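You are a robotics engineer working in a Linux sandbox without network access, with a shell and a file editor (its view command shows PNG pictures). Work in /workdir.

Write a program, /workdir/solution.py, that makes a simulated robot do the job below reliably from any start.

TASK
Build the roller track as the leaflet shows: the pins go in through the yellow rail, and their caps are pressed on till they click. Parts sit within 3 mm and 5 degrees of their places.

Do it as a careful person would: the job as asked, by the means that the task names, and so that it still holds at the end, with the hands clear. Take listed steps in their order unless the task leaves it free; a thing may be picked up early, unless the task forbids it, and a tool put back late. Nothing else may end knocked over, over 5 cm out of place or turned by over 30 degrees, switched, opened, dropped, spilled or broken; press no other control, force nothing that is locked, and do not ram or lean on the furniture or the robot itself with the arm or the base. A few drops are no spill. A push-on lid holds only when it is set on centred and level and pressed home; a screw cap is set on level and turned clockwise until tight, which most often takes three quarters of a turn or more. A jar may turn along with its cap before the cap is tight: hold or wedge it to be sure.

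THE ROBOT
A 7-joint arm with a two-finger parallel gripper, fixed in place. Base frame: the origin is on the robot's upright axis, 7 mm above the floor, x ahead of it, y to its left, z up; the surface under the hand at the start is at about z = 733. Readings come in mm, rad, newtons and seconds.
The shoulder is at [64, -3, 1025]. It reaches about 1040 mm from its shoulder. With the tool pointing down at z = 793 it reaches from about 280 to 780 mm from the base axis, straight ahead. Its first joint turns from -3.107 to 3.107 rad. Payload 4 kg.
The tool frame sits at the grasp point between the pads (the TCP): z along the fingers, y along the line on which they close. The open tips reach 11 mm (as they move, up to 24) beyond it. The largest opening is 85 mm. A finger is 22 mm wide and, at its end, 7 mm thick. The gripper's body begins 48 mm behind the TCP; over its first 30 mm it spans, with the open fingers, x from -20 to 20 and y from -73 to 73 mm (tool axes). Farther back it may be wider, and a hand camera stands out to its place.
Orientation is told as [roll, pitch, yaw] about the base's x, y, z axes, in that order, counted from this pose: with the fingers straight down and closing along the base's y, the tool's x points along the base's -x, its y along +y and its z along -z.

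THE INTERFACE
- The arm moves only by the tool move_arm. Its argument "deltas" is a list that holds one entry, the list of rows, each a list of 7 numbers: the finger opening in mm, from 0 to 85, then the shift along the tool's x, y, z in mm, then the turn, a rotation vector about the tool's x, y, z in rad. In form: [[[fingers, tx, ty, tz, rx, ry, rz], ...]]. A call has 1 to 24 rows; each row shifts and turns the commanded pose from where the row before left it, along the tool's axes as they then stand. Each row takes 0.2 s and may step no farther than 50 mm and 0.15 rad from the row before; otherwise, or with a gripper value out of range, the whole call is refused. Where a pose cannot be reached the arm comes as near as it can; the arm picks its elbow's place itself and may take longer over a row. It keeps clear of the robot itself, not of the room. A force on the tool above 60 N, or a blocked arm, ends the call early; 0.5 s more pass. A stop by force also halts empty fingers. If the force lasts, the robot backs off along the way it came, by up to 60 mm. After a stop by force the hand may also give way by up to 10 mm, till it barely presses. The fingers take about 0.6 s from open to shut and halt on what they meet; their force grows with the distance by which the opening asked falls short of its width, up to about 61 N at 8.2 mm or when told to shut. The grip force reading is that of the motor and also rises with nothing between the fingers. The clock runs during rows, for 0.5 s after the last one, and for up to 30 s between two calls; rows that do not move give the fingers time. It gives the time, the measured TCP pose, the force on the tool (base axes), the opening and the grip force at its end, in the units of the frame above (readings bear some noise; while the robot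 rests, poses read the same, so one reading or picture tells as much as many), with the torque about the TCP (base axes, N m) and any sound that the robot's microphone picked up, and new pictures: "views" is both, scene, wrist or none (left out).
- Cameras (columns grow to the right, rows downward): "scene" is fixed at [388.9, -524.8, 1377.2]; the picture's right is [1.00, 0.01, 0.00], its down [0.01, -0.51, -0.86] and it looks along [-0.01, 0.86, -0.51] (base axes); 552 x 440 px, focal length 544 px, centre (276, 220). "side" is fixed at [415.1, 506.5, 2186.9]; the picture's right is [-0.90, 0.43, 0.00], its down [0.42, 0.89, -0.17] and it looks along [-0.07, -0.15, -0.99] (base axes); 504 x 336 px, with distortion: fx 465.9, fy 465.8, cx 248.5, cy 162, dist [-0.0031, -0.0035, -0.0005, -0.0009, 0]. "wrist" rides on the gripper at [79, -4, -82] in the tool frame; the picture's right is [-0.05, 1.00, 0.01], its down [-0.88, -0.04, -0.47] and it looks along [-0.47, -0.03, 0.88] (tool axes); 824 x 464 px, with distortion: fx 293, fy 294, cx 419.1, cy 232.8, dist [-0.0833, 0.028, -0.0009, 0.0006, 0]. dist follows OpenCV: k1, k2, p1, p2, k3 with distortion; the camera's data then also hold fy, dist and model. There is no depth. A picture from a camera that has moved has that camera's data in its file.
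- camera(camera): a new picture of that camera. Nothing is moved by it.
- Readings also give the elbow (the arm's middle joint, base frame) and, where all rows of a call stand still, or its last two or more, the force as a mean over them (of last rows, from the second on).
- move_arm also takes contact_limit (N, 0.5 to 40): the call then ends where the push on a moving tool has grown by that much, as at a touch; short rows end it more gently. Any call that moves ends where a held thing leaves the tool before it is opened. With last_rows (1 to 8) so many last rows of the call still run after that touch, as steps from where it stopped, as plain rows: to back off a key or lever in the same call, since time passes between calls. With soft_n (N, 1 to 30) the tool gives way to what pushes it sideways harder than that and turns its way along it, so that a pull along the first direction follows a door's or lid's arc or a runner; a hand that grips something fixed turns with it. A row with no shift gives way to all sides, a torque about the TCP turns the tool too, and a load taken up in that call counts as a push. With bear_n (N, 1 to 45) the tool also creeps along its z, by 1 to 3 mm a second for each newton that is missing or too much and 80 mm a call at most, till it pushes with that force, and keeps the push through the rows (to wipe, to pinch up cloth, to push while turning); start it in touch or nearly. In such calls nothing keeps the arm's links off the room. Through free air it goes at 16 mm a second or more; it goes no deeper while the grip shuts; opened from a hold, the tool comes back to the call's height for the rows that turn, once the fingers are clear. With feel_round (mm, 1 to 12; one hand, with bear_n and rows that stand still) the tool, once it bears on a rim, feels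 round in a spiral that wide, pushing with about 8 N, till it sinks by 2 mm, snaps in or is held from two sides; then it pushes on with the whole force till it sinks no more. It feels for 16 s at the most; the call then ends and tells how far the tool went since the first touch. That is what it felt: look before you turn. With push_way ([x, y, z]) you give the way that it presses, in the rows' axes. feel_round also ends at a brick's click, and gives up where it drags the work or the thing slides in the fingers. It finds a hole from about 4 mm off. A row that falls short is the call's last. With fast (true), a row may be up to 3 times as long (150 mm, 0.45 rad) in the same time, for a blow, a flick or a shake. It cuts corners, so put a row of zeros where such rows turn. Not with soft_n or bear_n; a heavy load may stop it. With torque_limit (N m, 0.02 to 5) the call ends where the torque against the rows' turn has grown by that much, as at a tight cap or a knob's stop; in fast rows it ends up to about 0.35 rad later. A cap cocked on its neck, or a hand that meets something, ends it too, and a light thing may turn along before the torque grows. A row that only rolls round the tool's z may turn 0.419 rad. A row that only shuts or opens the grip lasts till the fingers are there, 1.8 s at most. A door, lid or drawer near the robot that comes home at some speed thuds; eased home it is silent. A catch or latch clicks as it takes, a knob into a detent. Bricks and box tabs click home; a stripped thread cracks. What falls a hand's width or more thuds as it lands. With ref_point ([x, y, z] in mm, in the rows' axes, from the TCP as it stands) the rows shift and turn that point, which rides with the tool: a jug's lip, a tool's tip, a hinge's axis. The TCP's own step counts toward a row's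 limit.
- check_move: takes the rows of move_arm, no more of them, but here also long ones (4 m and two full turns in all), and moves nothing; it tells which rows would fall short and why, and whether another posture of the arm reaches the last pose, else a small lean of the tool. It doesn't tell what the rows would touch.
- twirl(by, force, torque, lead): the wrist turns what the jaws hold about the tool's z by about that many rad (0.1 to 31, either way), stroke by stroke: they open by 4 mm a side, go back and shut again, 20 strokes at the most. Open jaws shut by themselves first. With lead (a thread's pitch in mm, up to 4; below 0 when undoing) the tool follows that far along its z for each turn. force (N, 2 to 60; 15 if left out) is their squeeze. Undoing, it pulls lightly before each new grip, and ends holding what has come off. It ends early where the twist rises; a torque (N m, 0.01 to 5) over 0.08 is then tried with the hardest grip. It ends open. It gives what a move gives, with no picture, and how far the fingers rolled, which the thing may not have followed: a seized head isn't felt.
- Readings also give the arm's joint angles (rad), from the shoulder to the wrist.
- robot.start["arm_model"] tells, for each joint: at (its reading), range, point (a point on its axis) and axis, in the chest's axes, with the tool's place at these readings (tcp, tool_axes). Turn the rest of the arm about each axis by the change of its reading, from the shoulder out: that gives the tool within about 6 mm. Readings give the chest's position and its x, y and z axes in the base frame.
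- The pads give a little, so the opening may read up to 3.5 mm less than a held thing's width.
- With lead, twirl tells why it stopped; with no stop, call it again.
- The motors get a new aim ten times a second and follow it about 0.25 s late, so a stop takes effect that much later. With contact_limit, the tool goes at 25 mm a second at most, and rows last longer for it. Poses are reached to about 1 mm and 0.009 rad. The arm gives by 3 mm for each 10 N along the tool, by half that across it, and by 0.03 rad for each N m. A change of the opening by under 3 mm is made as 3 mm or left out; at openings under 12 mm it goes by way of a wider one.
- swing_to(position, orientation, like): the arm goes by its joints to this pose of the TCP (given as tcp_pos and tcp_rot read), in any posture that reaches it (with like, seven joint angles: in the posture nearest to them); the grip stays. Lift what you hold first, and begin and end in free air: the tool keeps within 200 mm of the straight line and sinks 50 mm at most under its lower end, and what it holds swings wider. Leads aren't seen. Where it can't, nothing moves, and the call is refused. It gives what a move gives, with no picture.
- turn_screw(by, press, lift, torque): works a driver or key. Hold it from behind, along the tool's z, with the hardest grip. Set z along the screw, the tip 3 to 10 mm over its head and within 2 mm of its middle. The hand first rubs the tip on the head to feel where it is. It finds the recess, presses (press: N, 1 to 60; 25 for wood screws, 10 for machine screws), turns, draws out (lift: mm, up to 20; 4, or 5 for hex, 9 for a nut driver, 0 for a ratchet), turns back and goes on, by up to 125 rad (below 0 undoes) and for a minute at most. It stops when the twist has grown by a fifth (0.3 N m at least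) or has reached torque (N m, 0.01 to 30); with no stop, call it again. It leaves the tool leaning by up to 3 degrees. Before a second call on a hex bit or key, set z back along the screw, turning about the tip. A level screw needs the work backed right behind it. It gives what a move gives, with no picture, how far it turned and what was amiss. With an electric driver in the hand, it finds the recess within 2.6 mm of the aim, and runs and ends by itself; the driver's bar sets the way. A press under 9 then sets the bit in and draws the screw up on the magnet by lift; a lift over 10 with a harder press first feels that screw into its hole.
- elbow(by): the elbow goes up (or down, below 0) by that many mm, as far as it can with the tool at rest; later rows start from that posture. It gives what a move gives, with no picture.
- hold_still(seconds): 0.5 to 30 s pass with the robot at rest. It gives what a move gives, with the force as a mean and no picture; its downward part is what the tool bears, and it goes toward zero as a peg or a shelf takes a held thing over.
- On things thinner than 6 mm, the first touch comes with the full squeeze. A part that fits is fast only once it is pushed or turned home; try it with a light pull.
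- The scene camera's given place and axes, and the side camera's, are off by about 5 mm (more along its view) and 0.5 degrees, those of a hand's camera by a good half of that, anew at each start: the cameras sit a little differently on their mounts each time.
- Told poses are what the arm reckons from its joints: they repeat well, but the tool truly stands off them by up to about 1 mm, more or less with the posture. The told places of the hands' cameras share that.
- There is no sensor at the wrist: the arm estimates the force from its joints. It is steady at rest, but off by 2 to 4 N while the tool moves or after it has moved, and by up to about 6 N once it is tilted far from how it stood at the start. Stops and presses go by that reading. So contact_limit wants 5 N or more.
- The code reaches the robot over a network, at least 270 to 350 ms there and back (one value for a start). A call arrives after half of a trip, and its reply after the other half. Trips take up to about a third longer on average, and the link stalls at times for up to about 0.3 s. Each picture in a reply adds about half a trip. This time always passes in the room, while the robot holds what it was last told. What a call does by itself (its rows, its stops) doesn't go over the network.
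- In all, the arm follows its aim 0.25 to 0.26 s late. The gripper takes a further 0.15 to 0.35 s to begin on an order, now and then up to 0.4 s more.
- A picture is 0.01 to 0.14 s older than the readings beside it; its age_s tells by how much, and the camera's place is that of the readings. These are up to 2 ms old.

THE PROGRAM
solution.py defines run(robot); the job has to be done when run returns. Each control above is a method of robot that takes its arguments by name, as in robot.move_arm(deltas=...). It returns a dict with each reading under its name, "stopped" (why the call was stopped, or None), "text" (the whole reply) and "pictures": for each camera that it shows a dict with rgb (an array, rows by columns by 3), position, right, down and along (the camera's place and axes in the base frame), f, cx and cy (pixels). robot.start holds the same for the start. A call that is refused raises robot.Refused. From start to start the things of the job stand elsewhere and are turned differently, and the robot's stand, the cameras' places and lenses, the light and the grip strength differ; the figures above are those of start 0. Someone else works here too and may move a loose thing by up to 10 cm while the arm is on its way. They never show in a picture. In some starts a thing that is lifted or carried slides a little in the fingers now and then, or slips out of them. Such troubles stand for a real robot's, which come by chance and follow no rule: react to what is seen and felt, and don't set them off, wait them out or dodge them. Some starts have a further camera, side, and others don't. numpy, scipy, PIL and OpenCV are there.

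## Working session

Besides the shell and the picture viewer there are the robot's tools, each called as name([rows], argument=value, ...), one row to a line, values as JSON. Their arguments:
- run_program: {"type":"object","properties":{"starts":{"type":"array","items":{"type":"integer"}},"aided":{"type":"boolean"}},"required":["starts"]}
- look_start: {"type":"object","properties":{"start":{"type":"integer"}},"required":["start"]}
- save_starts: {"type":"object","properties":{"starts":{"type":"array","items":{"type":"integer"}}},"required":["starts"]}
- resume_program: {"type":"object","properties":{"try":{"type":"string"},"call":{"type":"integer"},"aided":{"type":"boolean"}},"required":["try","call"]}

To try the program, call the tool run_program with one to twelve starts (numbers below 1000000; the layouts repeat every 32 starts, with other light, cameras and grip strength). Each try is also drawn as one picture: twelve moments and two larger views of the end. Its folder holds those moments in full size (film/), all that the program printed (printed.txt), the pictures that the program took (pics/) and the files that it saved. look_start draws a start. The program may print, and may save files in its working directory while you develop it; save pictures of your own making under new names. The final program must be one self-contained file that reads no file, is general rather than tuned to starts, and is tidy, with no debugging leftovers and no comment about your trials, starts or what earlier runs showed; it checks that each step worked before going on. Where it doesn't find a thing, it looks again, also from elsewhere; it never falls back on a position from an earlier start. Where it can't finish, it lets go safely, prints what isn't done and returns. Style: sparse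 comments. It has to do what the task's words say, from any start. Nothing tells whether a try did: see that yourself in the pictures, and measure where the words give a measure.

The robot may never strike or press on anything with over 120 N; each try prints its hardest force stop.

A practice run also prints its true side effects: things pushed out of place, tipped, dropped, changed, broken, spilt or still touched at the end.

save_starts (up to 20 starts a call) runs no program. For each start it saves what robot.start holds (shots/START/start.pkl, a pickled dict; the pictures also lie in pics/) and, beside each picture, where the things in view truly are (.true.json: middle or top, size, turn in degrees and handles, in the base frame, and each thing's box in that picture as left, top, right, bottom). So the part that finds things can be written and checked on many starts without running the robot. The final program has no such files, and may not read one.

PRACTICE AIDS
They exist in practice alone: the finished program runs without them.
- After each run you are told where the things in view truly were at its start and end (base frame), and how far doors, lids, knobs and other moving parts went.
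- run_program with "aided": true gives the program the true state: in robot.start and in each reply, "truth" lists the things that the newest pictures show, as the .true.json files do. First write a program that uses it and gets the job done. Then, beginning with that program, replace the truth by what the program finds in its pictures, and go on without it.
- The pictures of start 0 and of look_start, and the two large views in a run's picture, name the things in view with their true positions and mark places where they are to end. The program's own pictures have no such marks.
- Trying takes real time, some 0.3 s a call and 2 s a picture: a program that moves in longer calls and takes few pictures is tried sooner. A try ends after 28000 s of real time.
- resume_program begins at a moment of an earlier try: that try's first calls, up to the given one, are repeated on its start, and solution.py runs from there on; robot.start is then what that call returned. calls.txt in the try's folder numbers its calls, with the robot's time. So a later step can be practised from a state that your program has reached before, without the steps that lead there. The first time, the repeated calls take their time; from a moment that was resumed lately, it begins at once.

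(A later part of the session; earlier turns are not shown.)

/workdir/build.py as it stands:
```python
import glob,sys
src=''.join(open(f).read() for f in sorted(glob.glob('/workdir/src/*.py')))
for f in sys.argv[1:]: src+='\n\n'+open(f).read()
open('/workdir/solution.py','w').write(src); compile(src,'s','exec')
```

```bash
cd /workdir && cat src/b_frame.py src/c_parts.py src/c_tall.py
```

```text
def tint(rgb, hues, least_saturation):
    """0 to 1: how well colours lie within a range of hues (degrees) and are saturated."""
    hsv = cv2.cvtColor(np.ascontiguousarray(rgb, np.float32), cv2.COLOR_RGB2HSV)
    off = np.abs((hsv[..., 0] - np.mean(hues) + 180) % 360 - 180) - np.ptp(hues) / 2
    saturation = hsv[..., 1] * hsv[..., 2] / (hsv[..., 2] + 6)
    return np.clip(0.5 - off / 6, 0, 1) * np.clip(0.5 + (saturation - least_saturation) / 0.16, 0, 1)


def bars(yaw, cell, pieces):
    """A kernel of rectangles (along, across, length, width, weight), each averaging what it covers."""
    half = int(max(np.hypot(abs(u) + a / 2, abs(v) + b / 2) for u, v, a, b, _ in pieces) / cell) + 1
    x, y = np.meshgrid(*[np.arange(-half, half + 1) * cell] * 2)
    along, across = x * np.cos(yaw) + y * np.sin(yaw), y * np.cos(yaw) - x * np.sin(yaw)
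    kernel = np.zeros(x.shape, np.float32)
    for u, v, length, width, weight in pieces:
        cover = (np.clip(0.5 + (length / 2 - np.abs(along - u)) / cell, 0, 1)
                 * np.clip(0.5 + (width / 2 - np.abs(across - v)) / cell, 0, 1))
        kernel += weight * cover / cover.sum()
    return kernel


def sweep(image, yaw, cell, pieces):
    return cv2.filter2D(image.astype(np.float32), -1, bars(yaw, cell, pieces), borderType=cv2.BORDER_CONSTANT)


# ---------------------------------------------------------------- the frame

class Frame:
    """Middle of the holes, heading and size. `along` follows the rails, `across` runs yellow to blue."""
    PITCH, HALF_LENGTH, HALF_WIDTH, RAIL, TOP, BORE, HEIGHT = 56, 115, 46, 5, 12, 7.5, 46

    def __init__(self, x):
        self.x = np.array(x[:5], float)
        self.middle, self.yaw, self.scale = self.x[:3], x[3], x[4]
        self.along, self.across = level(self.yaw), level(self.yaw + np.pi / 2)
        self.axes = np.array([self.along, self.across, UP])
        self.table = x[2] - self.HEIGHT * self.scale

    def seat(self, index, across=0.0):
        return self.middle + self.scale * ((index - 1.5) * self.PITCH * self.along + across * self.across)

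    def local(self, points):
        return (points - self.middle) @ self.axes.T / self.scale

    def world(self, points):
        return self.middle + self.scale * np.asarray(points, float) @ self.axes

    def hides(self, points, eye):
        """Which points lie behind a rail, or in the core of a seat."""
        points, eye = self.local(points), self.local(eye)
        u, v, z = np.abs(points.T)
        hidden = (u < self.HALF_LENGTH) & (v < self.HALF_WIDTH) & (np.hypot(u % self.PITCH - self.PITCH / 2, z) < 10)
        for v in np.outer([-1, 1], [self.HALF_WIDTH, self.HALF_WIDTH - self.RAIL]).ravel():
            share = (v - points[:, 1:2]) / (eye[1] - points[:, 1:2] + 1e-9)
            u, _, z = (points + share * (eye - points)).T
            hidden |= (np.abs(share[:, 0] - 0.5) < 0.5) & (np.abs(u) < self.HALF_LENGTH) & (z < self.TOP + 1)
        return hidden

    def distance(self, points):
        """To the block that the finished track fills."""
        u, v, z = self.local(points).T
        return self.scale * np.max([abs(u) - self.HALF_LENGTH, abs(v) - self.HALF_WIDTH, z - 17], axis=0)

    def rail_distance(self, points):
        u, v, z = self.local(points).T
        outside = abs(v) - self.HALF_WIDTH
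        return self.scale * np.max([abs(u) - self.HALF_LENGTH, outside, -outside - self.RAIL, z - self.TOP], axis=0)


def frame_outline():
    """Points on the rails' edges with their two faces' normals, and on the rims of the holes."""
    x, y, z = np.eye(3)
    lines, rims = [], []
    for side in (-1, 1):
        middle = side * (Frame.HALF_WIDTH - Frame.RAIL / 2)
        for face in (-1, 1):
            v = middle + face * Frame.RAIL / 2
            lines += [((u, v, Frame.TOP), z, face * y) for u in np.linspace(-113, 113, 40)]
            lines += [((end * Frame.HALF_LENGTH, v, h), end * x, face * y)
                      for end in (-1, 1) for h in np.linspace(10, -26, 12)]
        lines += [((end * Frame.HALF_LENGTH, middle + v, Frame.TOP), z, end * x) for end in (-1, 1) for v in (-1, 1)]
        for u in (np.arange(4) - 1.5) * Frame.PITCH:
            for a in np.linspace(0, 2 * np.pi, 16, endpoint=False):
                rims += [((u + r * np.cos(a), middle + v, r * np.sin(a)), (-np.sin(a), 0, np.cos(a)), (u, middle, 0))
                         for v, r in HOLE_RINGS]
    return np.array(lines).transpose(1, 0, 2), np.array(rims).transpose(1, 0, 2)


HOLE_RINGS = [(-2.5, Frame.BORE + 1), (-1.5, Frame.BORE), (1.5, Frame.BORE), (2.5, Frame.BORE + 1)]
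FRAME_LINES, FRAME_RIMS = frame_outline()


def frame_model(empty=range(4)):
    """Edge model of the frame with the holes of its empty seats; x[5:], if given, is the camera's mount."""
    (corners, face_a, face_b), (rims, round_rims, middles) = FRAME_LINES, FRAME_RIMS
    outline = np.vstack([corners, rims])

    def model(x, view, full):
        frame = Frame(x)
        points = frame.world(outline)
        if len(x) > 5:
            points = view.as_if_mounted(points, x[5:])
        if not full:
            return points
        eye = frame.local(view.eye)
        shown = (((eye - corners) * face_a).sum(1) > 0) != (((eye - corners) * face_b).sum(1) > 0)
        rays = unit(rims - eye)
        clear = (np.abs(rays[:, 1]) > 0.42) & np.isin(np.round(middles[:, 0] / Frame.PITCH + 1.5), list(empty))
        for v, r in HOLE_RINGS:
            through = rims - middles + rays * ((middles - rims)[:, 1:2] + v) / (rays[:, 1:2] + 1e-9)
            clear &= np.hypot(through[:, 0], through[:, 2]) < r + 0.01
        return points, np.vstack([np.cross(face_a, face_b), round_rims]) @ frame.axes, np.r_[shown, clear]

    return model


def rail_colours(rgb):
    return np.stack([tint(rgb, (27, 72), 0.52), tint(rgb, (196, 255), 0.38)], -1)


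def rail_shade(rgb):
    return 10 * rail_colours(rgb).max(-1)


def spot_frames(view, middle=(0, 0), half=900):
    """Guesses for a yellow and a blue wall side by side, best first."""
    cell, scale = 4.0, 0.96
    walls = np.ones(2)
    for height in (51, 41):
        rgb, seen, places = view.plan(TOLD_TABLE + height, middle, half, cell)
        walls = np.minimum(walls, cv2.dilate(rail_colours(rgb) * seen[..., None], np.ones((3, 3))))
    best, best_yaw = np.zeros(seen.shape), np.zeros(seen.shape)
    for yaw in rad(np.arange(0, 360, 5)):
        scores = [sweep(walls[..., k], yaw, cell, [(0, v, 225, 5, 1), (135, v, 25, 8, -0.3), (-135, v, 25, 8, -0.3),
                                                   (0, -v, 225, 5, -0.5), (0, 3 * v, 225, 5, -0.5)])
                  for k, v in enumerate((-42, 42))]
        score = np.sqrt(np.maximum(scores[0], 0) * np.maximum(scores[1], 0))
        best_yaw[score > best] = yaw
        best = np.maximum(best, score)
    smooth = cv2.GaussianBlur(best, (0, 0), 1.5)
    peaks = np.argwhere((smooth == ndimage.maximum_filter(smooth, 41)) & (best > 0.4))
    return [Frame(np.r_[places[i, j, :2], TOLD_TABLE + Frame.HEIGHT * scale, best_yaw[i, j], scale])
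            for i, j in sorted(peaks, key=lambda peak: -best[tuple(peak)])[:2]]


# ---------------------------------------------------------------- the parts

class Kind:
    """A turned part. Its profile (place on the axis, radius) ends at the end that leads when it is fitted."""

    def __init__(self, name, profile, creases, rest, home):
        self.name, self.rest, self.home = name, rest, home
        self.profile = np.array(profile, float)
        self.half, self.radius = self.profile.max(0)
        normals = unit(np.diff(self.profile, axis=0))[:, ::-1] * [-1, 1]
        self.rings = np.array([(s, r, a, *normals[i - 1], *normals[i], i in creases)
                               for i, (s, r) in enumerate(self.profile) if r > 0
                               for a in np.linspace(0, 2 * np.pi, int(2.4 * r), endpoint=False)]).T
        self.sides = np.array([(s, r) for (s0, r), (s1, r1) in zip(self.profile, self.profile[1:]) if r == r1 and s1 > s0
                               for s in np.linspace(s0 + 1.5, s1 - 1.5, int(2 * np.sqrt(s1 - s0)))]).T
        self.solids = [(s0, s1, r) for (s0, r), (s1, r1) in zip(self.profile, self.profile[1:]) if r == r1 and s1 > s0]

    def model(self, part, view, full):
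        """A part's edge points; in full also their tangents and which of them show."""
        eye = (view.eye - part.middle) / part.scale
        toward = unit(eye - (eye @ part.axis) * part.axis)
        axes = np.array([part.axis, toward, np.cross(part.axis, toward)])
        eye = axes @ eye
        grazing = np.arccos(np.minimum(self.sides[1] / max(eye[1], 1e-6), 1))
        s, r = np.hstack([self.rings[:2], self.sides, self.sides])
        a = np.r_[self.rings[2], grazing, -grazing]
        local = np.c_[s, r * np.cos(a), r * np.sin(a)]
        points = part.middle + part.scale * local @ axes
        if not full:
            return points
        rays, n = unit(eye - local), self.rings.shape[1]
        outward = rays[:n, 1] * np.cos(a[:n]) + rays[:n, 2] * np.sin(a[:n])
        one, other = (self.rings[k] * rays[:n, 0] + self.rings[k + 1] * outward for k in (3, 5))
        crease = (self.rings[7] > 0) & (np.minimum(one, other) > 0.15)
        shown = np.r_[(one * other < 0) | crease, grazing > 0, grazing > 0]
        for distance in (0.7, 2, 4, 7, 11, 16):
            ahead = local + distance * rays
            for s0, s1, radius in self.solids:
                shown &= ~((ahead[:, 0] > s0) & (ahead[:, 0] < s1) & (np.hypot(*ahead[:, 1:].T) < radius - 0.01))
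        tangents = np.c_[0 * a, -np.sin(a), np.cos(a)]
        tangents[n:] = 1, 0, 0
        shown[:n] &= np.abs((tangents * rays).sum(1))[:n] < 0.92
        return points, tangents @ axes, shown


ROLLER = Kind("roller", [(-40, 0), (-40, 11), (-39, 12), (-30, 12), (-30, 16), (-29, 17), (29, 17), (30, 16),
                         (30, 12), (39, 12), (40, 11), (40, 0)], creases=(3, 8), rest=36, home=0)
PIN = Kind("pin", [(-60, 0), (-60, 10.3), (-59.3, 11), (-44, 11), (-44, 7), (56, 7), (60, 4.5), (60, 0)],
           creases=(), rest=29, home=-2)
CAP = Kind("cap", [(-8, 0), (-8, 9.5), (-6.5, 11), (7.6, 11), (8, 10.6), (8, 7.9), (-4, 7.9), (-4, 0)],
           creases=(5,), rest=35, home=54.4)


class Part:
    def __init__(self, kind, middle, axis, scale, support=0.0):
        self.kind, self.middle, self.axis, self.scale, self.support = kind, middle, axis, scale, support
        self.yaw, self.slope = heading(axis), np.arctan2(axis[2], np.hypot(*axis[:2]))

    def at(self, along):
        return self.middle + along * self.scale * self.axis

    def flipped(self):
        return Part(self.kind, self.middle, -self.axis, self.scale, self.support)

    def moved(self, shift, rotvec=(0, 0, 0), pivot=0):
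        """After a shift, and a turn about a place on its axis."""
        axis = turn(rotvec) @ self.axis
        return Part(self.kind, self.at(pivot) + shift - pivot * self.scale * axis, axis, self.scale)

    def fitted(self, views, frame, slack=(2, 2, 2, 0.04, 0.02), searches=1, pivot=0, ways=None):
        """Fitted to the views by shifts ahead, aside and up, and by turns in heading and slope."""
        ways = turn(-self.yaw * UP) if ways is None else ways

        def changed(change):
            return self.moved(change[:3] @ ways, change[3] * ways[2] + change[4] * ways[1], pivot)

        def model(change, view, full):
            if not full:
                return self.kind.model(changed(change), view, False)
            points, tangents, shown = self.kind.model(changed(change), view, True)
            return points, tangents, shown & ~frame.hides(points, view.eye)

        change, support = fit_edges(model, views, np.zeros(5), slack, searches)
        part = changed(change)
        part.support = support
        return part

    def has_its_colour(self, views):
        spine = np.linspace(self.at(-0.6 * self.kind.half), self.at(0.6 * self.kind.half), 9)
        rgb = np.vstack([view.colour(view.project(spine)) for view in views])
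        return np.median(greyness(rgb)) > 0.3 if self.kind is PIN else np.median(redness(rgb)) > 0.17

    def distance(self, points):
        along = (points - self.middle) @ self.axis
        out = np.linalg.norm(np.cross(points - self.middle, self.axis), axis=-1)
        return np.min([np.maximum(out - r, np.maximum(s0 - along, along - s1))
                       for s0, s1, r in self.scale * np.array(self.kind.solids)], axis=0)


def pit_depth(cap, view):
    """By what share the middle of the cap's leading end is darker than the rim all round it."""
    side = level(cap.yaw + np.pi / 2)
    a, b = np.mgrid[-14:15, -14:15][..., None] * cap.scale
    rgb = view.colour(view.project(cap.at(CAP.half) + a * side + b * np.cross(cap.axis, side)))
    red = cv2.blur(np.maximum(rgb[..., 0] - 0.7 * rgb[..., 1], 0) + 5, (3, 3))
    rim = np.min([np.rot90(np.maximum.accumulate(np.rot90(red, k)), -k) for k in range(4)], axis=0)
    return np.percentile(1 - (red / rim)[10:19, 10:19], 75)


def mouth_forward(cap, views):
    """The cap with its axis toward its mouth."""
    view = max(views, key=lambda view: abs(unit(view.eye - cap.middle) @ cap.axis) * view.sees(view.project(cap.middle), 20))
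    if (view.eye - cap.middle) @ cap.axis < 0:
        cap = cap.flipped()
    return cap if pit_depth(cap, view) > 0.11 else cap.flipped()


def redness(rgb):
    return (rgb[..., 0] - rgb[..., 1]) / (rgb[..., 0] + rgb[..., 1] + 15)


def greyness(rgb):
    return np.clip(2 - 5 * np.ptp(rgb, axis=-1) / (rgb.max(-1) + 10), 0, 1)


def cap_scores(rgb, cell):
    red = redness(rgb)
    beside = [sweep(red, yaw, cell, [(20, 0, 6, 14, 1)]) for yaw in rad(np.arange(0, 360, 45))]
    yield 0.0, sweep(red, 0, cell, [(0, 0, 13, 13, 1)]) - np.sort(beside, axis=0)[-2]


def roller_scores(rgb, cell):
    red, light = redness(rgb), np.log(rgb[..., 0] + 20)
    for yaw in rad(np.arange(0, 180, 10)):
        body = sweep(red, yaw, cell, [(0, 0, 52, 26, 1)] + [(0, v, 52, 7, -0.3) for v in (-25, 25)]
                     + [(u, 0, 7, 26, -0.2) for u in (-38, 38)])
        hubs = sweep(light, yaw, cell, [(0, 0, 44, 16, 1)] + [(u, 0, 8, 16, -0.5) for u in (-34, 34)])
        yield yaw, body * np.clip(2 * hubs, 0, 1)


def pin_scores(rgb, cell):
    """Bright steel shows as grey stripes that run along the pin and end with it."""
    light = cv2.GaussianBlur(np.log(rgb[..., 2] + 20), (0, 0), 1.2 / cell)
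    dy, dx = np.gradient(light, cell)
    grey = greyness(rgb)
    for yaw in rad(np.arange(0, 180, 5)):
        slope = sweep(dy * np.cos(yaw) - dx * np.sin(yaw), yaw, cell, [(0, 0, 24, 2, 1)])
        rising, falling = (sweep(np.maximum(sign * slope, 0), yaw, cell, [(0, -3 * sign, 2, 8, 1)]) for sign in (1, -1))
        stripe = np.sqrt(np.maximum(np.minimum(rising, falling), 0)) * grey
        yield yaw, sweep(stripe, yaw, cell, [(0, 0, 105, 5, 1)] + [(u, 0, 20, 5, -0.35) for u in (-72, 72)])


SCORES = {ROLLER: roller_scores, PIN: pin_scores, CAP: cap_scores}


def spot(kind, view, frame, near=None):
    """Guesses (score, middle, heading) for parts of this kind, best first."""
    height, cell = frame.table + kind.rest * frame.scale, 2.0
    above = view.eye[2] - height
    rgb, seen, places = view.plan(height, view.eye if near is None else near, 1.3 * above + 60 if near is None else 130, cell)
    if not seen.any():
        return []
    rgb[~seen] = np.median(rgb[seen], axis=0)
    best, best_yaw = np.zeros(seen.shape), np.zeros(seen.shape)
    for yaw, score in SCORES[kind](rgb, cell):
        best_yaw[score > best] = yaw
        best = np.maximum(best, score)
    best *= ndimage.binary_erosion(seen, iterations=3) & (np.linalg.norm(places - view.eye, axis=2) < 1.7 * above)
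    peaks = np.argwhere((best == ndimage.maximum_filter(best, 13)) & (best > 0.13))
    return sorted(((best[i, j], places[i, j], best_yaw[i, j]) for i, j in peaks), key=lambda guess: -guess[0])


def identify(kind, guess, views, frame):
    """The part that best explains a guess from the first view: on its rest, else wherever it may have fallen."""
    _, middle, yaw = guess
    eye = views[0].eye
    yaws = yaw + rad({ROLLER: [0], PIN: [0, 180], CAP: [0, 45, 90, 135]}[kind])

    def trials(heights, ways):
        return [Part(kind, eye + (middle - eye) * (frame.table + height * frame.scale - eye[2]) / (middle - eye)[2],
                     sloping(*way), frame.scale) for height in heights for way in ways]

    def best_of(parts, slope_slack, so_far=()):
        slack = 5, 5, 4, 3 / kind.half, slope_slack
        return max([*so_far] + [part.fitted(views, frame, slack, 2) for part in parts], key=lambda part: part.support)

    best = best_of(trials((kind.rest, kind.rest - 8), [(way, 0) for way in yaws]), 0.025)
    if best.support < 0.68:
        ways = [(way, slope) for way in yaws for slope in (0, 0.3, -0.3)]
        if kind is CAP:
            ways += [(0, np.pi / 2), (0, -np.pi / 2)]
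        best = best_of(trials((11, 23, 36, 50, 65), ways), 0.12, [best])
        shifts = np.array([-0.6, -0.3, 0, 0.3, 0.6]) * kind.half
        best = best_of([part.moved(shift * part.axis) for part in (best, best.flipped()) for shift in shifts],
                       0.06, [best])
    return best


def with_tip_seen(pin, view, pivot, side):
    """A held pin, tipped till its end lies where its steel gives way to the yellow of the rail behind it."""
    pins = [pin.moved(0, droop * side, pivot) for droop in rad(np.arange(26, -12, -0.2))]
    ends = [tipped.at(56) + 7 * pin.scale * np.cross(tipped.axis, side) for tipped in pins]
    yellow = rail_colours(view.colour(view.project([ends])))[0, :, 0]
    rise = ndimage.gaussian_filter1d(yellow, 4, order=1) * (1 - np.cumsum(yellow) / 50)
    return pins[rise.argmax()] if rise.max() > 0.05 else pin


def find_in_hand(before, view, frame):
    """A held part as it sits now. It may have slid up or down between the fingers, or turned there."""
    kind, views = before.kind, [view]
    pivot = (view.tcp + 18 * view.tool[:, 2] - before.middle) @ before.axis / before.scale
    side = unit(np.cross(before.axis, view.tool[:, 2]))
    ways = np.array([before.axis, side, np.cross(before.axis, side)])
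    slack = (0.4, 0.7, 3, 0.03, 0.05) if kind is PIN else (0.4, 0.7, 3, 0.01, 0.15)

    def settled(part):
        parts = [with_tip_seen(part, view, pivot, side), part] if kind is PIN else [part]
        parts = [part.fitted(views, frame, (0.5, 0.5, 0.3, 0.01, 0.02), 0, pivot, ways) for part in parts]
        return parts[0] if parts[0].support > parts[-1].support - 0.1 else parts[-1]

    def best_of(parts, so_far, margin):
        part = max((settled(part.fitted(views, frame, slack, 2, pivot, ways)) for part in parts),
                   key=lambda part: part.support * part.has_its_colour(views))
        return part if part.support > so_far.support * so_far.has_its_colour(views) + margin else so_far

    best = best_of([before], settled(before), 0.06)
    if best.support < 0.6:
        angles = {CAP: range(-90, 90, 20), PIN: (0, 15, 30), ROLLER: (-25, 0, 25)}[kind]
        best = best_of([before.moved(-lift * view.tool[:, 2], angle * side, pivot)
                        for lift in range(0, 60, 7) for angle in rad(angles)], best, 0.12)
    return best


# ---------------------------------------------------------------- the leaflet

def triangulate(views):
    """Places of the marks that two of the views have in common."""
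    sift = cv2.SIFT_create(900)
    marks = [sift.detectAndCompute(view.rgb.mean(2).astype(np.uint8), view.free) for view in views]
    marks = [(view, view.rays([k.pt for k in keys]), codes) for view, (keys, codes) in zip(views, marks) if len(keys) > 1]
    points = [np.zeros((0, 3))]
    for (a, rays_a, codes_a), (b, rays_b, codes_b) in combinations(marks, 2):
        pairs = [(m.queryIdx, m.trainIdx) for m, n in cv2.BFMatcher().knnMatch(codes_a, codes_b, 2)
                 if m.distance < 0.85 * n.distance]
        if pairs:
            p, q, base = rays_a[np.array(pairs)[:, 0]], rays_b[np.array(pairs)[:, 1]], b.eye - a.eye
            normal = np.cross(p, q)
            spread = (normal ** 2).sum(1) + 1e-9
            depth = (np.cross(base, q) * normal).sum(1) / spread
            points.append((a.eye + p * depth[:, None])[(spread > 0.03) & (depth > 60) & (np.abs(unit(normal) @ base) < 1.5)])
    return np.vstack(points)


class Leaflet:
    """The leaning sheet and the room behind it, found as a plane of print that rises over the table."""

    def __init__(self, views, frame):
        points = triangulate(views)
        points = points[(points[:, 2] > frame.table + 15) & (np.linalg.norm(points - frame.middle, axis=1) < 650)]
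        tall = points[points[:, 2] > frame.table + 65]
        self.found, self.normals, self.limits = False, np.array([UP]), np.array([frame.table - 100])
        if len(tall) < 20:
            return
        a, b, c = tall[np.random.default_rng(0).integers(len(tall), size=(3, 400))]
        normals = unit(np.cross(b - a, c - a))
        votes = (np.abs(tall @ normals.T - (normals * a).sum(1)) < 3).sum(0) * (np.hypot(*normals[:, :2].T) > 0.5)
        if votes.max() < 15:
            return
        sheet = points[np.abs((points - a[votes.argmax()]) @ normals[votes.argmax()]) < 3]
        front = np.linalg.eigh(np.cov(sheet.T))[1][:, 0]
        front *= np.sign((frame.middle - sheet.mean(0)) @ front)
        side = unit(np.cross(UP, front))
        left, right = np.percentile(sheet @ side, [0.3, 99.7])
        self.found, self.normals = True, np.array([front, side, -side, UP])
        self.limits = np.array([np.mean(sheet @ front), right + 30, 30 - left, frame.table + 300])

    def distance(self, points):
        return (points @ self.normals.T - self.limits).max(-1)

    def hides(self, point, eye):
        return self.distance(np.linspace(point, eye, 30)).min() < 4
```

```bash
cd /workdir && python3 build.py logger.py && cat summ.py; ls runs | tail -5; df -h /workdir | tail -1; du -sh runs
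```

```text
import pickle, json, numpy as np
def things(s):
    st=pickle.load(open(f'shots/{s}/start.pkl','rb'))
    T={}
    for c in st['pictures']:
        for t in json.load(open(f'shots/{s}/pics/000_{c}.true.json'))['things']:
            T[(t['name'],tuple(t['centre']))]=t
    return st,list(T.values())
if __name__=='__main__':
  for s in range(32):
    st,T=things(s)
    tz=min(t['foot_top_z'][0] for t in T if t['name']=='roller')-18.3
    o=f"{s} {len(st['pictures'])} f{st['pictures']['wrist']['f']:.0f} b{np.degrees(np.arctan2(st['tcp_pos'][1],st['tcp_pos'][0]-60)):.0f}"
    for n in ('roller','axle pin','axle cap'):
        L=[t for t in T if t['name']==n]
        r=[np.hypot(t['centre'][0]-60,t['centre'][1]) for t in L]; c=np.mean([t['centre'] for t in L],0)
        o+=f" | {n[-3:]} r{min(r):.0f}-{max(r):.0f} b{np.degrees(np.arctan2(c[1],c[0]-60)):.0f} "+','.join(f"{t['centre'][2]-tz:.0f}"+('' if abs(t['tilt']-90)<2 else f"/{t['tilt']}") for t in (L if n=='axle pin' or any(abs(t['tilt']-90)>=2 for t in L) else L[:1]))
    for t in T:
        if t['name']=='leaflet': o+=f" | leaf r{np.hypot(t['centre'][0]-60,t['centre'][1]):.0f} {t['size']}"
    print(o)
025_start30
025_start4
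025_start44
026_start14
026_start26
/dev/vda        252G  6.9G   75G   9% /
5.3G	runs
```

run_program(starts=[146,152,131,157,147,149,130,148], aided=true)

```text
start 146: the program ran to its end; ended at 805 s after 417 calls; force stops 0; side effects: none; picture: runs/027_start146/film.png
truly, at the start (base frame, mm): roller middle [177.0, 332.0, 785.0], turned -124.0 degrees; axle pin middle [697.0, -53.0, 771.0], turned -176.0 degrees; roller middle [215.0, 379.0, 785.0], turned -126.0 degrees; axle pin middle [709.0, 15.0, 778.0], turned -89.0 degrees; roller middle [254.0, 426.0, 785.0], turned 47.0 degrees; axle pin middle [691.0, 65.0, 778.0], turned 57.0 degrees; roller middle [293.0, 473.0, 785.0], turned 51.0 degrees; axle pin middle [687.0, 115.0, 778.0], turned 3.0 degrees; axle cap middle [373.0, 372.0, 783.0], turned 124.0 degrees; axle cap middle [400.0, 413.0, 783.0], turned 126.0 degrees; axle cap middle [426.0, 453.0, 783.0], turned 125.0 degrees; axle cap middle [452.0, 494.0, 783.0], turned 112.0 degrees; cap board middle [413.0, 433.0, 763.0], turned -33.0 degrees; roller board middle [235.0, 403.0, 764.0], turned -39.0 degrees
truly, at the end (base frame, mm): roller middle [529.0, 258.0, 794.0], turned 41.0 degrees; axle pin middle [407.0, 149.0, 794.0], turned 41.0 degrees; roller middle [488.0, 223.0, 794.0], turned 41.0 degrees; axle pin middle [449.0, 184.0, 794.0], turned 41.0 degrees; roller middle [447.0, 187.0, 794.0], turned 41.0 degrees; axle pin middle [531.0, 256.0, 794.0], turned 41.0 degrees; roller middle [405.0, 151.0, 794.0], turned 41.0 degrees; axle pin middle [490.0, 220.0, 794.0], turned 41.0 degrees; axle cap middle [495.0, 298.0, 794.0], turned 41.0 degrees; axle cap middle [453.0, 262.0, 794.0], turned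 41.0 degrees; axle cap middle [412.0, 226.0, 794.0], turned 41.0 degrees; axle cap middle [371.0, 191.0, 794.0], turned -144.0 degrees; cap board middle [413.0, 434.0, 763.0], turned -33.0 degrees; roller board middle [235.0, 402.0, 764.0], turned -39.0 degrees; pin board middle [685.0, 39.0, 762.0], turned 4.0 degrees; leaflet middle [788.0, 381.0, 888.0], turned -53.0 degrees
The track is built: four rollers, four pins, and four caps that clicked.
calls 418 pics 101 time 804.5 cpu 24

start 152: the program ran to its end; ended at 862 s after 444 calls; force stops 0; side effects: none; picture: runs/027_start152/film.png
truly, at the start (base frame, mm): roller middle [658.0, 164.0, 767.0], turned 32.0 degrees; axle pin middle [239.0, 568.0, 760.0], turned 149.0 degrees; roller middle [609.0, 133.0, 767.0], turned 32.0 degrees; axle pin middle [194.0, 512.0, 753.0], turned -34.0 degrees; roller middle [559.0, 102.0, 767.0], turned 32.0 degrees; axle pin middle [172.0, 474.0, 753.0], turned -38.0 degrees; roller middle [510.0, 71.0, 767.0], turned -153.0 degrees; axle pin middle [157.0, 447.0, 760.0], turned 149.0 degrees; axle cap middle [301.0, 348.0, 767.0], turned 162.0 degrees; axle cap middle [317.0, 396.0, 767.0], turned -57.0 degrees; axle cap middle [333.0, 444.0, 767.0], turned -71.0 degrees; axle cap middle [349.0, 493.0, 767.0], turned -43.0 degrees; pin board middle [204.0, 503.0, 744.0], turned 146.0 degrees; cap board middle [325.0, 420.0, 747.0], turned -18.0 degrees
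truly, at the end (base frame, mm): roller middle [412.0, 239.0, 775.0], turned 42.0 degrees; axle pin middle [493.0, 307.0, 776.0], turned 42.0 degrees; roller middle [451.0, 275.0, 775.0], turned 42.0 degrees; axle pin middle [453.0, 273.0, 776.0], turned 42.0 degrees; roller middle [491.0, 309.0, 775.0], turned 42.0 degrees; axle pin middle [414.0, 237.0, 776.0], turned 42.0 degrees; roller middle [529.0, 345.0, 775.0], turned 42.0 degrees; axle pin middle [531.0, 343.0, 776.0], turned 42.0 degrees; axle cap middle [496.0, 383.0, 776.0], turned -138.0 degrees; axle cap middle [457.0, 347.0, 776.0], turned -140.0 degrees; axle cap middle [418.0, 312.0, 776.0], turned -138.0 degrees; axle cap middle [378.0, 277.0, 776.0], turned -140.0 degrees; cap board middle [324.0, 420.0, 747.0], turned -18.0 degrees; roller board middle [585.0, 118.0, 746.0], turned 122.0 degrees; leaflet middle [710.0, 444.0, 865.0], turned -58.0 degrees; pin board middle [204.0, 503.0, 744.0], turned 146.0 degrees
The track is built: four rollers, four pins, and four caps that clicked.
calls 445 pics 110 time 861.6 cpu 30

start 131: the program ran to its end; ended at 804 s after 396 calls; force stops 0; side effects: none; picture: runs/027_start131/film.png
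truly, at the start (base frame, mm): roller middle [245.0, 381.0, 774.0], turned -152.0 degrees; axle pin middle [631.0, -55.0, 767.0], turned -1.0 degrees; roller middle [298.0, 409.0, 774.0], turned 28.0 degrees; axle pin middle [678.0, -35.0, 767.0], turned -2.0 degrees; roller middle [352.0, 437.0, 774.0], turned -153.0 degrees; axle pin middle [724.0, -14.0, 767.0], turned -131.0 degrees; roller middle [405.0, 464.0, 774.0], turned -152.0 degrees; axle pin middle [770.0, 6.0, 767.0], turned -131.0 degrees; axle cap middle [469.0, 247.0, 773.0], turned 37.0 degrees; axle cap middle [507.0, 273.0, 773.0], turned 37.0 degrees; axle cap middle [545.0, 299.0, 773.0], turned 32.0 degrees; axle cap middle [583.0, 325.0, 773.0], turned 36.0 degrees; roller board middle [325.0, 423.0, 753.0], turned -63.0 degrees; cap board middle [526.0, 286.0, 753.0], turned -56.0 degrees
truly, at the end (base frame, mm): roller middle [661.0, 243.0, 783.0], turned 39.0 degrees; axle pin middle [663.0, 240.0, 783.0], turned 39.0 degrees; roller middle [619.0, 209.0, 782.0], turned 39.0 degrees; axle pin middle [621.0, 206.0, 783.0], turned 39.0 degrees; roller middle [535.0, 139.0, 782.0], turned 39.0 degrees; axle pin middle [579.0, 171.0, 783.0], turned 39.0 degrees; roller middle [577.0, 174.0, 782.0], turned 39.0 degrees; axle pin middle [537.0, 137.0, 783.0], turned 39.0 degrees; axle cap middle [629.0, 283.0, 783.0], turned -141.0 degrees; axle cap middle [586.0, 249.0, 783.0], turned -141.0 degrees; axle cap middle [544.0, 214.0, 783.0], turned -141.0 degrees; axle cap middle [502.0, 180.0, 783.0], turned -141.0 degrees; cap board middle [524.0, 285.0, 753.0], turned -56.0 degrees; pin board middle [697.0, -17.0, 751.0], turned -67.0 degrees; leaflet middle [889.0, 328.0, 864.0],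 turned -29.0 degrees; roller board middle [324.0, 423.0, 753.0], turned -63.0 degrees
The track is built: four rollers, four pins, and four caps that clicked.
calls 397 pics 98 time 803.2 cpu 27

start 157: the program ran to its end; ended at 812 s after 394 calls; force stops 0; side effects: none; picture: runs/027_start157/film.png
truly, at the start (base frame, mm): roller middle [263.0, 478.0, 773.0], turned 38.0 degrees; axle pin middle [678.0, 121.0, 766.0], turned -96.0 degrees; roller middle [310.0, 516.0, 773.0], turned 38.0 degrees; axle pin middle [728.0, 129.0, 766.0], turned -81.0 degrees; roller middle [358.0, 553.0, 773.0], turned -142.0 degrees; axle pin middle [778.0, 136.0, 766.0], turned -81.0 degrees; roller middle [405.0, 590.0, 773.0], turned 38.0 degrees; axle pin middle [828.0, 144.0, 766.0], turned -67.0 degrees; axle cap middle [467.0, 449.0, 770.0], turned 11.0 degrees; axle cap middle [515.0, 459.0, 770.0], turned 11.0 degrees; axle cap middle [563.0, 469.0, 770.0], turned 11.0 degrees; axle cap middle [610.0, 479.0, 770.0], turned 74.0 degrees; roller board middle [334.0, 534.0, 752.0], turned -52.0 degrees
truly, at the end (base frame, mm): roller middle [669.0, 378.0, 781.0], turned 44.0 degrees; axle pin middle [671.0, 375.0, 782.0], turned -136.0 degrees; roller middle [630.0, 340.0, 781.0], turned 44.0 degrees; axle pin middle [632.0, 338.0, 782.0], turned 44.0 degrees; roller middle [591.0, 302.0, 782.0], turned 44.0 degrees; axle pin middle [593.0, 300.0, 782.0], turned 44.0 degrees; roller middle [553.0, 264.0, 782.0], turned 44.0 degrees; axle pin middle [555.0, 261.0, 782.0], turned 44.0 degrees; axle cap middle [633.0, 415.0, 782.0], turned -136.0 degrees; axle cap middle [593.0, 377.0, 782.0], turned -136.0 degrees; axle cap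 middle [555.0, 339.0, 782.0], turned 44.0 degrees; axle cap middle [516.0, 301.0, 782.0], turned 44.0 degrees; cap board middle [538.0, 464.0, 751.0], turned -78.0 degrees; pin board middle [752.0, 140.0, 750.0], turned -81.0 degrees; leaflet middle [829.0, 565.0, 879.0], turned -48.0 degrees; roller board middle [333.0, 533.0, 752.0], turned -52.0 degrees
The track is built: four rollers, four pins, and four caps that clicked.
calls 395 pics 95 time 811.8 cpu 28

start 147: the program ran to its end; ended at 799 s after 397 calls; force stops 0; side effects: none; picture: runs/027_start147/film.png
truly, at the start (base frame, mm): roller middle [711.0, 18.0, 769.0], turned -25.0 degrees; axle pin middle [261.0, 421.0, 762.0], turned 4.0 degrees; roller middle [739.0, 68.0, 769.0], turned -119.0 degrees; axle pin middle [308.0, 433.0, 762.0], turned 4.0 degrees; roller middle [767.0, 118.0, 769.0], turned -119.0 degrees; axle pin middle [355.0, 444.0, 762.0], turned 5.0 degrees; roller middle [795.0, 168.0, 769.0], turned -26.0 degrees; axle pin middle [401.0, 456.0, 762.0], turned 4.0 degrees; axle cap middle [436.0, 343.0, 769.0], turned 19.0 degrees; axle cap middle [482.0, 360.0, 769.0], turned 18.0 degrees; axle cap middle [528.0, 377.0, 769.0], turned 38.0 degrees; axle cap middle [574.0, 393.0, 769.0], turned 18.0 degrees
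truly, at the end (base frame, mm): roller middle [611.0, 210.0, 777.0], turned 41.0 degrees; axle pin middle [613.0, 207.0, 778.0], turned 41.0 degrees; roller middle [572.0, 175.0, 777.0], turned 41.0 degrees; axle pin middle [574.0, 173.0, 778.0], turned 41.0 degrees; roller middle [533.0, 142.0, 777.0], turned 41.0 degrees; axle pin middle [535.0, 139.0, 778.0], turned 41.0 degrees; roller middle [494.0, 108.0, 777.0], turned 41.0 degrees; axle pin middle [496.0, 105.0, 778.0], turned 41.0 degrees; axle cap middle [578.0, 247.0, 778.0], turned 41.0 degrees; axle cap middle [539.0, 213.0, 778.0], turned 41.0 degrees; axle cap middle [500.0, 179.0, 778.0], turned 41.0 degrees; axle cap middle [461.0, 145.0, 778.0], turned 41.0 degrees; cap board middle [505.0, 368.0, 750.0], turned -70.0 degrees; roller board middle [753.0, 92.0, 749.0], turned -29.0 degrees; leaflet middle [847.0, 314.0, 860.0], turned -45.0 degrees; pin board middle [329.0, 446.0, 747.0], turned -76.0 degrees
The track is built: four rollers, four pins, and four caps that clicked.
calls 398 pics 95 time 798.4 cpu 19

start 149: the program ran to its end; ended at 801 s after 405 calls; force stops 0; side effects: none; picture: runs/027_start149/film.png
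truly, at the start (base frame, mm): roller middle [835.0, 192.0, 780.0], turned -54.0 degrees; axle pin middle [364.0, 640.0, 773.0], turned 170.0 degrees; roller middle [788.0, 159.0, 780.0], turned -145.0 degrees; axle pin middle [352.0, 593.0, 773.0], turned 180.0 degrees; roller middle [740.0, 126.0, 780.0], turned -139.0 degrees; axle pin middle [339.0, 546.0, 773.0], turned 151.0 degrees; roller middle [692.0, 93.0, 780.0], turned -145.0 degrees; axle pin middle [327.0, 499.0, 773.0], turned 160.0 degrees; axle cap middle [425.0, 359.0, 781.0], turned -6.0 degrees; axle cap middle [437.0, 402.0, 781.0], turned -106.0 degrees; axle cap middle [448.0, 445.0, 781.0], turned -106.0 degrees; axle cap middle [459.0, 488.0, 781.0], turned -106.0 degrees; pin board middle [353.0, 568.0, 758.0], turned 165.0 degrees; cap board middle [442.0, 424.0, 760.0], turned -15.0 degrees
truly, at the end (base frame, mm): roller middle [500.0, 293.0, 788.0], turned 39.0 degrees; axle pin middle [461.0, 259.0, 789.0], turned 38.0 degrees; roller middle [541.0, 327.0, 788.0], turned 39.0 degrees; axle pin middle [502.0, 291.0, 789.0], turned 39.0 degrees; roller middle [459.0, 261.0, 788.0], turned 38.0 degrees; axle pin middle [543.0, 324.0, 789.0], turned 39.0 degrees; roller middle [582.0, 359.0, 788.0], turned 39.0 degrees; axle pin middle [584.0, 357.0, 789.0], turned 39.0 degrees; axle cap middle [551.0, 398.0, 789.0], turned 39.0 degrees; axle cap middle [510.0, 366.0, 789.0], turned 39.0 degrees; axle cap middle [469.0, 333.0, 789.0], turned 39.0 degrees; axle cap middle [428.0, 300.0, 789.0], turned 39.0 degrees; cap board middle [442.0, 423.0, 760.0], turned -15.0 degrees; pin board middle [352.0, 567.0, 758.0], turned 165.0 degrees; leaflet middle [730.0, 533.0, 871.0], turned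 -59.0 degrees; roller board middle [764.0, 143.0, 760.0], turned 125.0 degrees
The track is built: four rollers, four pins, and four caps that clicked.
calls 406 pics 98 time 800.3 cpu 29

start 130: the program ran to its end; ended at 830 s after 405 calls; force stops 0; side effects: none; picture: runs/027_start130/film.png
truly, at the start (base frame, mm): roller middle [411.0, -454.0, 779.0], turned 103.0 degrees; axle pin middle [691.0, 114.0, 772.0], turned -95.0 degrees; roller middle [424.0, -512.0, 779.0], turned 103.0 degrees; axle pin middle [733.0, 89.0, 772.0], turned -89.0 degrees; roller middle [437.0, -569.0, 779.0], turned 103.0 degrees; axle pin middle [775.0, 64.0, 772.0], turned -109.0 degrees; roller middle [450.0, -626.0, 779.0], turned -77.0 degrees; axle pin middle [818.0, 39.0, 772.0], turned -101.0 degrees; axle cap middle [683.0, -139.0, 780.0], turned -45.0 degrees; axle cap middle [717.0, -176.0, 780.0], turned -45.0 degrees; axle cap middle [751.0, -213.0, 780.0], turned 71.0 degrees; axle cap middle [785.0, -250.0, 780.0], turned -49.0 degrees; roller board middle [430.0, -540.0, 759.0], turned -167.0 degrees
truly, at the end (base frame, mm): roller middle [629.0, -274.0, 788.0], turned -44.0 degrees; axle pin middle [627.0, -277.0, 788.0], turned -44.0 degrees; roller middle [591.0, -238.0, 788.0], turned -44.0 degrees; axle pin middle [589.0, -240.0, 788.0], turned -44.0 degrees; roller middle [553.0, -201.0, 788.0], turned -44.0 degrees; axle pin middle [551.0, -203.0, 788.0], turned -44.0 degrees; roller middle [514.0, -165.0, 788.0], turned -44.0 degrees; axle pin middle [512.0, -167.0, 788.0], turned -44.0 degrees; axle cap middle [665.0, -238.0, 788.0], turned -44.0 degrees; axle cap middle [626.0, -201.0, 788.0], turned -44.0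 degrees; axle cap middle [588.0, -164.0, 788.0], turned -44.0 degrees; axle cap middle [549.0, -128.0, 788.0], turned -44.0 degrees; cap board middle [735.0, -195.0, 760.0], turned -138.0 degrees; pin board middle [759.0, 83.0, 757.0], turned -120.0 degrees; leaflet middle [902.0, -370.0, 877.0], turned -130.0 degrees; roller board middle [430.0, -540.0, 759.0], turned -167.0 degrees
The track is built: four rollers, four pins, and four caps that clicked.
calls 406 pics 95 time 829.6 cpu 26

start 148: the program ran to its end; ended at 834 s after 410 calls; force stops 0; side effects: none; picture: runs/027_start148/film.png
truly, at the start (base frame, mm): roller middle [663.0, 73.0, 774.0], turned -52.0 degrees; axle pin middle [292.0, 614.0, 768.0], turned 163.0 degrees; roller middle [618.0, 38.0, 774.0], turned 128.0 degrees; axle pin middle [278.0, 568.0, 768.0], turned 163.0 degrees; roller middle [572.0, 2.0, 774.0], turned -52.0 degrees; axle pin middle [264.0, 522.0, 768.0], turned 163.0 degrees; roller middle [527.0, -33.0, 774.0], turned -52.0 degrees; axle pin middle [250.0, 475.0, 768.0], turned 163.0 degrees; axle cap middle [205.0, 268.0, 772.0], turned -60.0 degrees; axle cap middle [249.0, 293.0, 772.0], turned -11.0 degrees; axle cap middle [293.0, 317.0, 772.0], turned -165.0 degrees; axle cap middle [337.0, 342.0, 772.0], turned -42.0 degrees; roller board middle [595.0, 20.0, 754.0], turned 128.0 degrees; cap board middle [271.0, 305.0, 754.0], turned -61.0 degrees
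truly, at the end (base frame, mm): roller middle [358.0, 205.0, 783.0], turned 41.0 degrees; axle pin middle [360.0, 203.0, 783.0], turned 41.0 degrees; roller middle [398.0, 239.0, 783.0], turned 41.0 degrees; axle pin middle [400.0, 237.0, 783.0], turned 41.0 degrees; roller middle [437.0, 273.0, 783.0], turned 41.0 degrees; axle pin middle [439.0, 271.0, 783.0], turned 41.0 degrees; roller middle [477.0, 307.0, 783.0], turned 41.0 degrees; axle pin middle [479.0, 305.0, 783.0], turned 41.0 degrees; axle cap middle [445.0, 345.0, 783.0], turned 41.0 degrees; axle cap middle [405.0, 311.0, 783.0], turned 41.0 degrees; axle cap middle [365.0, 277.0, 783.0], turned 41.0 degrees; axle cap middle [326.0, 243.0, 783.0], turned 41.0 degrees; cap board middle [270.0, 305.0, 754.0], turned -61.0 degrees; pin board middle [279.0, 543.0, 752.0], turned 163.0 degrees; roller board middle [595.0, 20.0, 754.0], turned 128.0 degrees; leaflet middle [670.0, 524.0, 875.0], turned -54.0 degrees
The track is built: four rollers, four pins, and four caps that clicked.
calls 411 pics 95 time 833.8 cpu 39
```

```bash
cd /workdir && for d in runs/027_*; do echo $d $(grep -c SETBACK $d/notes.txt) rounds: $(awk '/ round /{n++} /SNAP/{printf "%d ", n; n=0}' $d/notes.txt); done; ls runs/027_start146; cut -c1-170 runs/027_start152/notes.txt | sed -n 25,100p
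```

```text
runs/027_start130 0 rounds: 3 3 3 3
runs/027_start131 0 rounds: 2 3 2 3
runs/027_start146 0 rounds: 3 4 3 4
runs/027_start147 0 rounds: 3 2 2 3
runs/027_start148 0 rounds: 3 4 3 3
runs/027_start149 0 rounds: 3 4 3 3
runs/027_start152 0 rounds: 3 2 3 3
runs/027_start157 0 rounds: 2 3 3 2
calls.txt
film
film.png
log.pkl
notes.txt
pics
printed.txt
solution.py
#110 seen roller [654.6 167.2 766.8] (<658,165,767.1 y122 s1 @0.84 err[0.46 -0.57 0.07]>)
#112 pick roller <658,165,767.2 y122 s1 @0.82 err[0.42 -0.65 0.18]> 0.85
#112 grasp [-58.2 0.00 0.69] 0
#115 grip 31.50 31.98 23.40 [-0.26 0.28 -0.10] [-2.0 -0.89 -1.1]
#120 hold roller [0.16 0.15 0.06] 0.13 <412,238,817.6 y132 s0 @0.80 err[0.17 -0.43 0.64]> 31.50
#123 lowered 0 [-83.9 0.61 -1.1] [-1.2 -0.56 1.1]
#126 home roller 0 [0.22 0.52 0.00] 0.69
#131 home roller 3 [-0.26 0.71 0.00] 0.76
#131 home roller 2 [-0.06 -0.40 0.00] 0.71
#131 home roller 1 [-0.08 0.21 0.00] 0.71
#131 home roller 0 [0.30 0.49 0.00] 0.69
#131 guesses pin ((0.18 [151.7 446.6]) (0.21 [167.7 476.6]) (0.20 [189.7 514.6]) (0.23 [235.7 568.6]) (0.14 [539.0 517.4]))
#137    id 0.25 <194,512,752.9 y326 s-3 @0.58 err[-0.25 -0.14 -0.14]> True
#137 seen pin [151.7 446.6 760.2] (<157,447,760.3 y326 s-0 @0.75 err[-0.25 -0.50 0.35]> <172,474,752.9 y322 s-2 @0.67 err[-0.17 -0.11 -0.11]> <194,512,752.9 y326 s-3 @0.5
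#139 pick pin <157,447,760.4 y326 s-0 @0.76 err[-0.21 -0.52 0.36]> 0.78
#139 grasp [-34.2 18.0 -20.0] 0
#145 grip 20.50 20.69 34.00 [-0.16 -0.11 0.50] [-1.3 0.81 -1.5]
#151 hold pin [-0.18 0.07 -0.09] -0.12 <593,241,790.5 y132 s-4 @0.88 err[0.68 0.08 0.49]> 20.50
#154 pin in 14.20 (0 0) [-2.8 -1.2 -0.60]
#155 pin in 90.98 () [-4.7 -7.6 -3.1]
#162 pushed -0.51 [0.48 -9.5 -0.40]
#171 seen pin [167.7 476.6 760.2] (<173,475,753.1 y322 s-1 @0.71 err[-0.15 -0.05 0.08]> <195,513,752.8 y326 s-2 @0.71 err[-0.30 0.05 -0.22]> <239,567,760.9 y325 s1 @0.75 
#177 seen pin [189.7 514.6 760.2] (<195,513,753.6 y326 s-1 @0.73 err[-0.01 -0.07 0.58]> <173,475,753.2 y322 s-1 @0.80 err[-0.11 -0.16 0.24]> <239,568,759.4 y326 s-0 @0.70
#183 seen pin [235.7 568.6 760.2] (<239,568,759.2 y326 s-0 @0.79 err[-0.35 -0.34 -0.77]> <195,513,753.1 y326 s-2 @0.83 err[-0.29 -0.15 0.11]> <173,475,753.0 y322 s-2 @0.8
#185 pick pin <239,568,760.2 y326 s0 @0.77 err[0.01 -0.25 0.15]> 0.85
#185 grasp [-34.0 0.00 -20.3] 0
#188 grip 20.50 20.69 33.30 [-0.40 -0.14 -0.34] [-1.1 0.66 -0.24]
#194 hold pin [-0.15 -0.05 -0.15] -0.17 <555,206,790.8 y132 s-4 @0.88 err[0.32 -0.09 -0.22]> 20.50
#197 pin in 14.53 (0 0) [-2.1 -0.96 -2.4]
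#198 pin in 99.88 () [-4.5 0.33 -2.3]
#205 pushed -0.42 [0.05 -9.2 -0.80]
#214 seen pin [172.8 475.1 753.1] (<173,475,752.6 y321 s-2 @0.75 err[-0.17 -0.41 -0.40]> <195,513,752.5 y326 s-3 @0.67 err[-0.32 -0.02 -0.48]>)
#220 seen pin [194.9 513.0 753.6] (<195,513,754.1 y326 s-1 @0.71 err[0.07 0.02 1.1]> <173,475,753.7 y322 s-1 @0.81 err[0.13 -0.07 0.67]>)
#226 seen pin [172.6 474.8 752.6] (<174,475,755.5 y322 s1 @0.69 err[0.55 0.29 2.5]> <195,513,752.9 y326 s-2 @0.71 err[0.04 -0.16 -0.07]>)
#232 seen pin [195.1 513.0 754.1] (<195,513,753.8 y326 s-1 @0.74 err[-0.08 -0.15 0.77]> <173,475,753.0 y322 s-2 @0.83 err[-0.09 -0.46 0.04]>)
#234 pick pin <195,513,753.2 y326 s-2 @0.73 err[-0.10 -0.23 0.23]> 0.75
#234 grasp [-34.0 0.00 -18.1] 0
#238 grip 20.50 20.69 33.40 [-0.45 -0.13 -0.02] [0.86 0.33 0.84]
#244 hold pin [0.04 -0.18 -0.41] -0.37 <517,170,790.5 y132 s-4 @0.87 err[0.38 0.19 0.53]> 20.50
#249 pin in 14.69 (0 0) [-1.6 0.41 -1.1]
#250 pin in 99.68 () [-0.55 -0.31 -2.5]
#257   !! insert_pin>push_pin_home stopped in row 13: the force on the tool changed by as much  
#257 pushed -0.22 [-0.79 -1.2 -0.70]
#266 seen pin [173.6 474.9 755.5] (<173,475,752.4 y322 s-2 @0.75 err[-0.30 -0.27 -0.60]>)
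#268 pick pin <173,475,752.7 y321 s-2 @0.74 err[0.13 -0.28 -0.34]> 0.80
#268 grasp [-38.5 0.00 -17.7] 0
#274 grip 20.50 20.69 33.80 [0.72 -0.31 0.17] [0.15 0.30 -0.44]
#280 hold pin [-0.44 -0.09 0.14] 0.19 <509,164,790.0 y132 s-4 @0.83 err[0.54 -0.38 -0.03]> 20.50
#283 pin in 13.77 (0 0) [-2.3 -0.19 -2.5]
#284 pin in 97.95 () [-3.1 -0.80 -4.0]
#291   !! insert_pin>push_pin_home stopped in row 13: the force on the tool changed by as much  
#291 pushed -0.12 [-0.15 -1.2 -2.3]
#298 home pin 3 [-0.03 0.12 0.00] 0.53
#298 home roller 3 [-0.35 0.99 0.00] 0.78
#298 home pin 2 [-0.14 0.33 0.00] 0.64
#298 home roller 2 [0.12 1.1 0.00] 0.77
#298 home pin 1 [-0.20 0.26 0.00] 0.70
#298 home roller 1 [-0.25 1.2 0.00] 0.73
#298 home pin 0 [0.00 0.32 0.00] 0.77
#298 home roller 0 [0.01 1.2 0.00] 0.75
#298 guesses cap ((0.51 [307.4 346.0]) (0.47 [318.4 398.8]) (0.48 [331.1 445.9]) (0.47 [347.1 493.9]) (0.24 [502.9 93.3]) (0.24 [643.2 173.2]))
#304 seen cap [307.4 346.0 765.9] (<301,348,766.6 y342 s0 @0.87 err[-0.35 -0.43 -0.35]> <317,396,766.4 y163 s1 @0.69 err[0.29 -0.17 -0.61]> <333,445,766.5 y162 s1 @0.73 e
#306 pick cap <301,348,766.7 y342 s0 @0.83 err[-0.34 -0.43 -0.25]> 0.79
#306 grasp [-18.1 0.00 -0.41] 0
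#312 grip 20.50 20.69 34.30 [0.31 0.02 0.37] [-0.31 -0.11 0.62]
#316 hold cap [0.20 -0.62 0.25] 0.22 <484,397,800.2 y312 s0 @0.88 err[0.82 0.19 -0.84]> 20.50
#323 rests [0.07 0.31 -1.2] [-2.9 -0.28 2.4]
#324 level [0.51 0.18 -0.65] [-2.0 0.68 3.9]
#326 round 11.00 now [0.68 -1.9 0.32] gap 3.18 [-19.3 -0.93 4.6] 20.50 
#327 round 11.82 now [0.65 -3.8 0.59] gap 1.21 [-23.6 -0.01 5.8] 20.50 
#328 round 12.64 now [0.41 -4.6 0.40] gap 0.34 [-25.2 -0.73 5.6] 20.80 SNAP
#332 home cap 3 [-0.39 0.06 0.00] 0.94
#339 seen cap [318.4 398.8 765.9] (<317,396,766.1 y162 s1 @0.80 err[0.07 0.20 -0.95]> <333,445,765.8 y162 s0 @0.72 err[0.48 -0.69 -1.2]> <349,493,766.4 y161 s1 @0.77 err[
#341 pick cap <317,396,766.1 y163 s2 @0.78 err[0.08 0.16 -0.92]> 0.77
#341 grasp [-17.5 0.00 1.6] 0
#347 grip 20.50 20.69 34.00 [0.26 -0.39 -0.40] [-1.9 -0.08 0.69]
```

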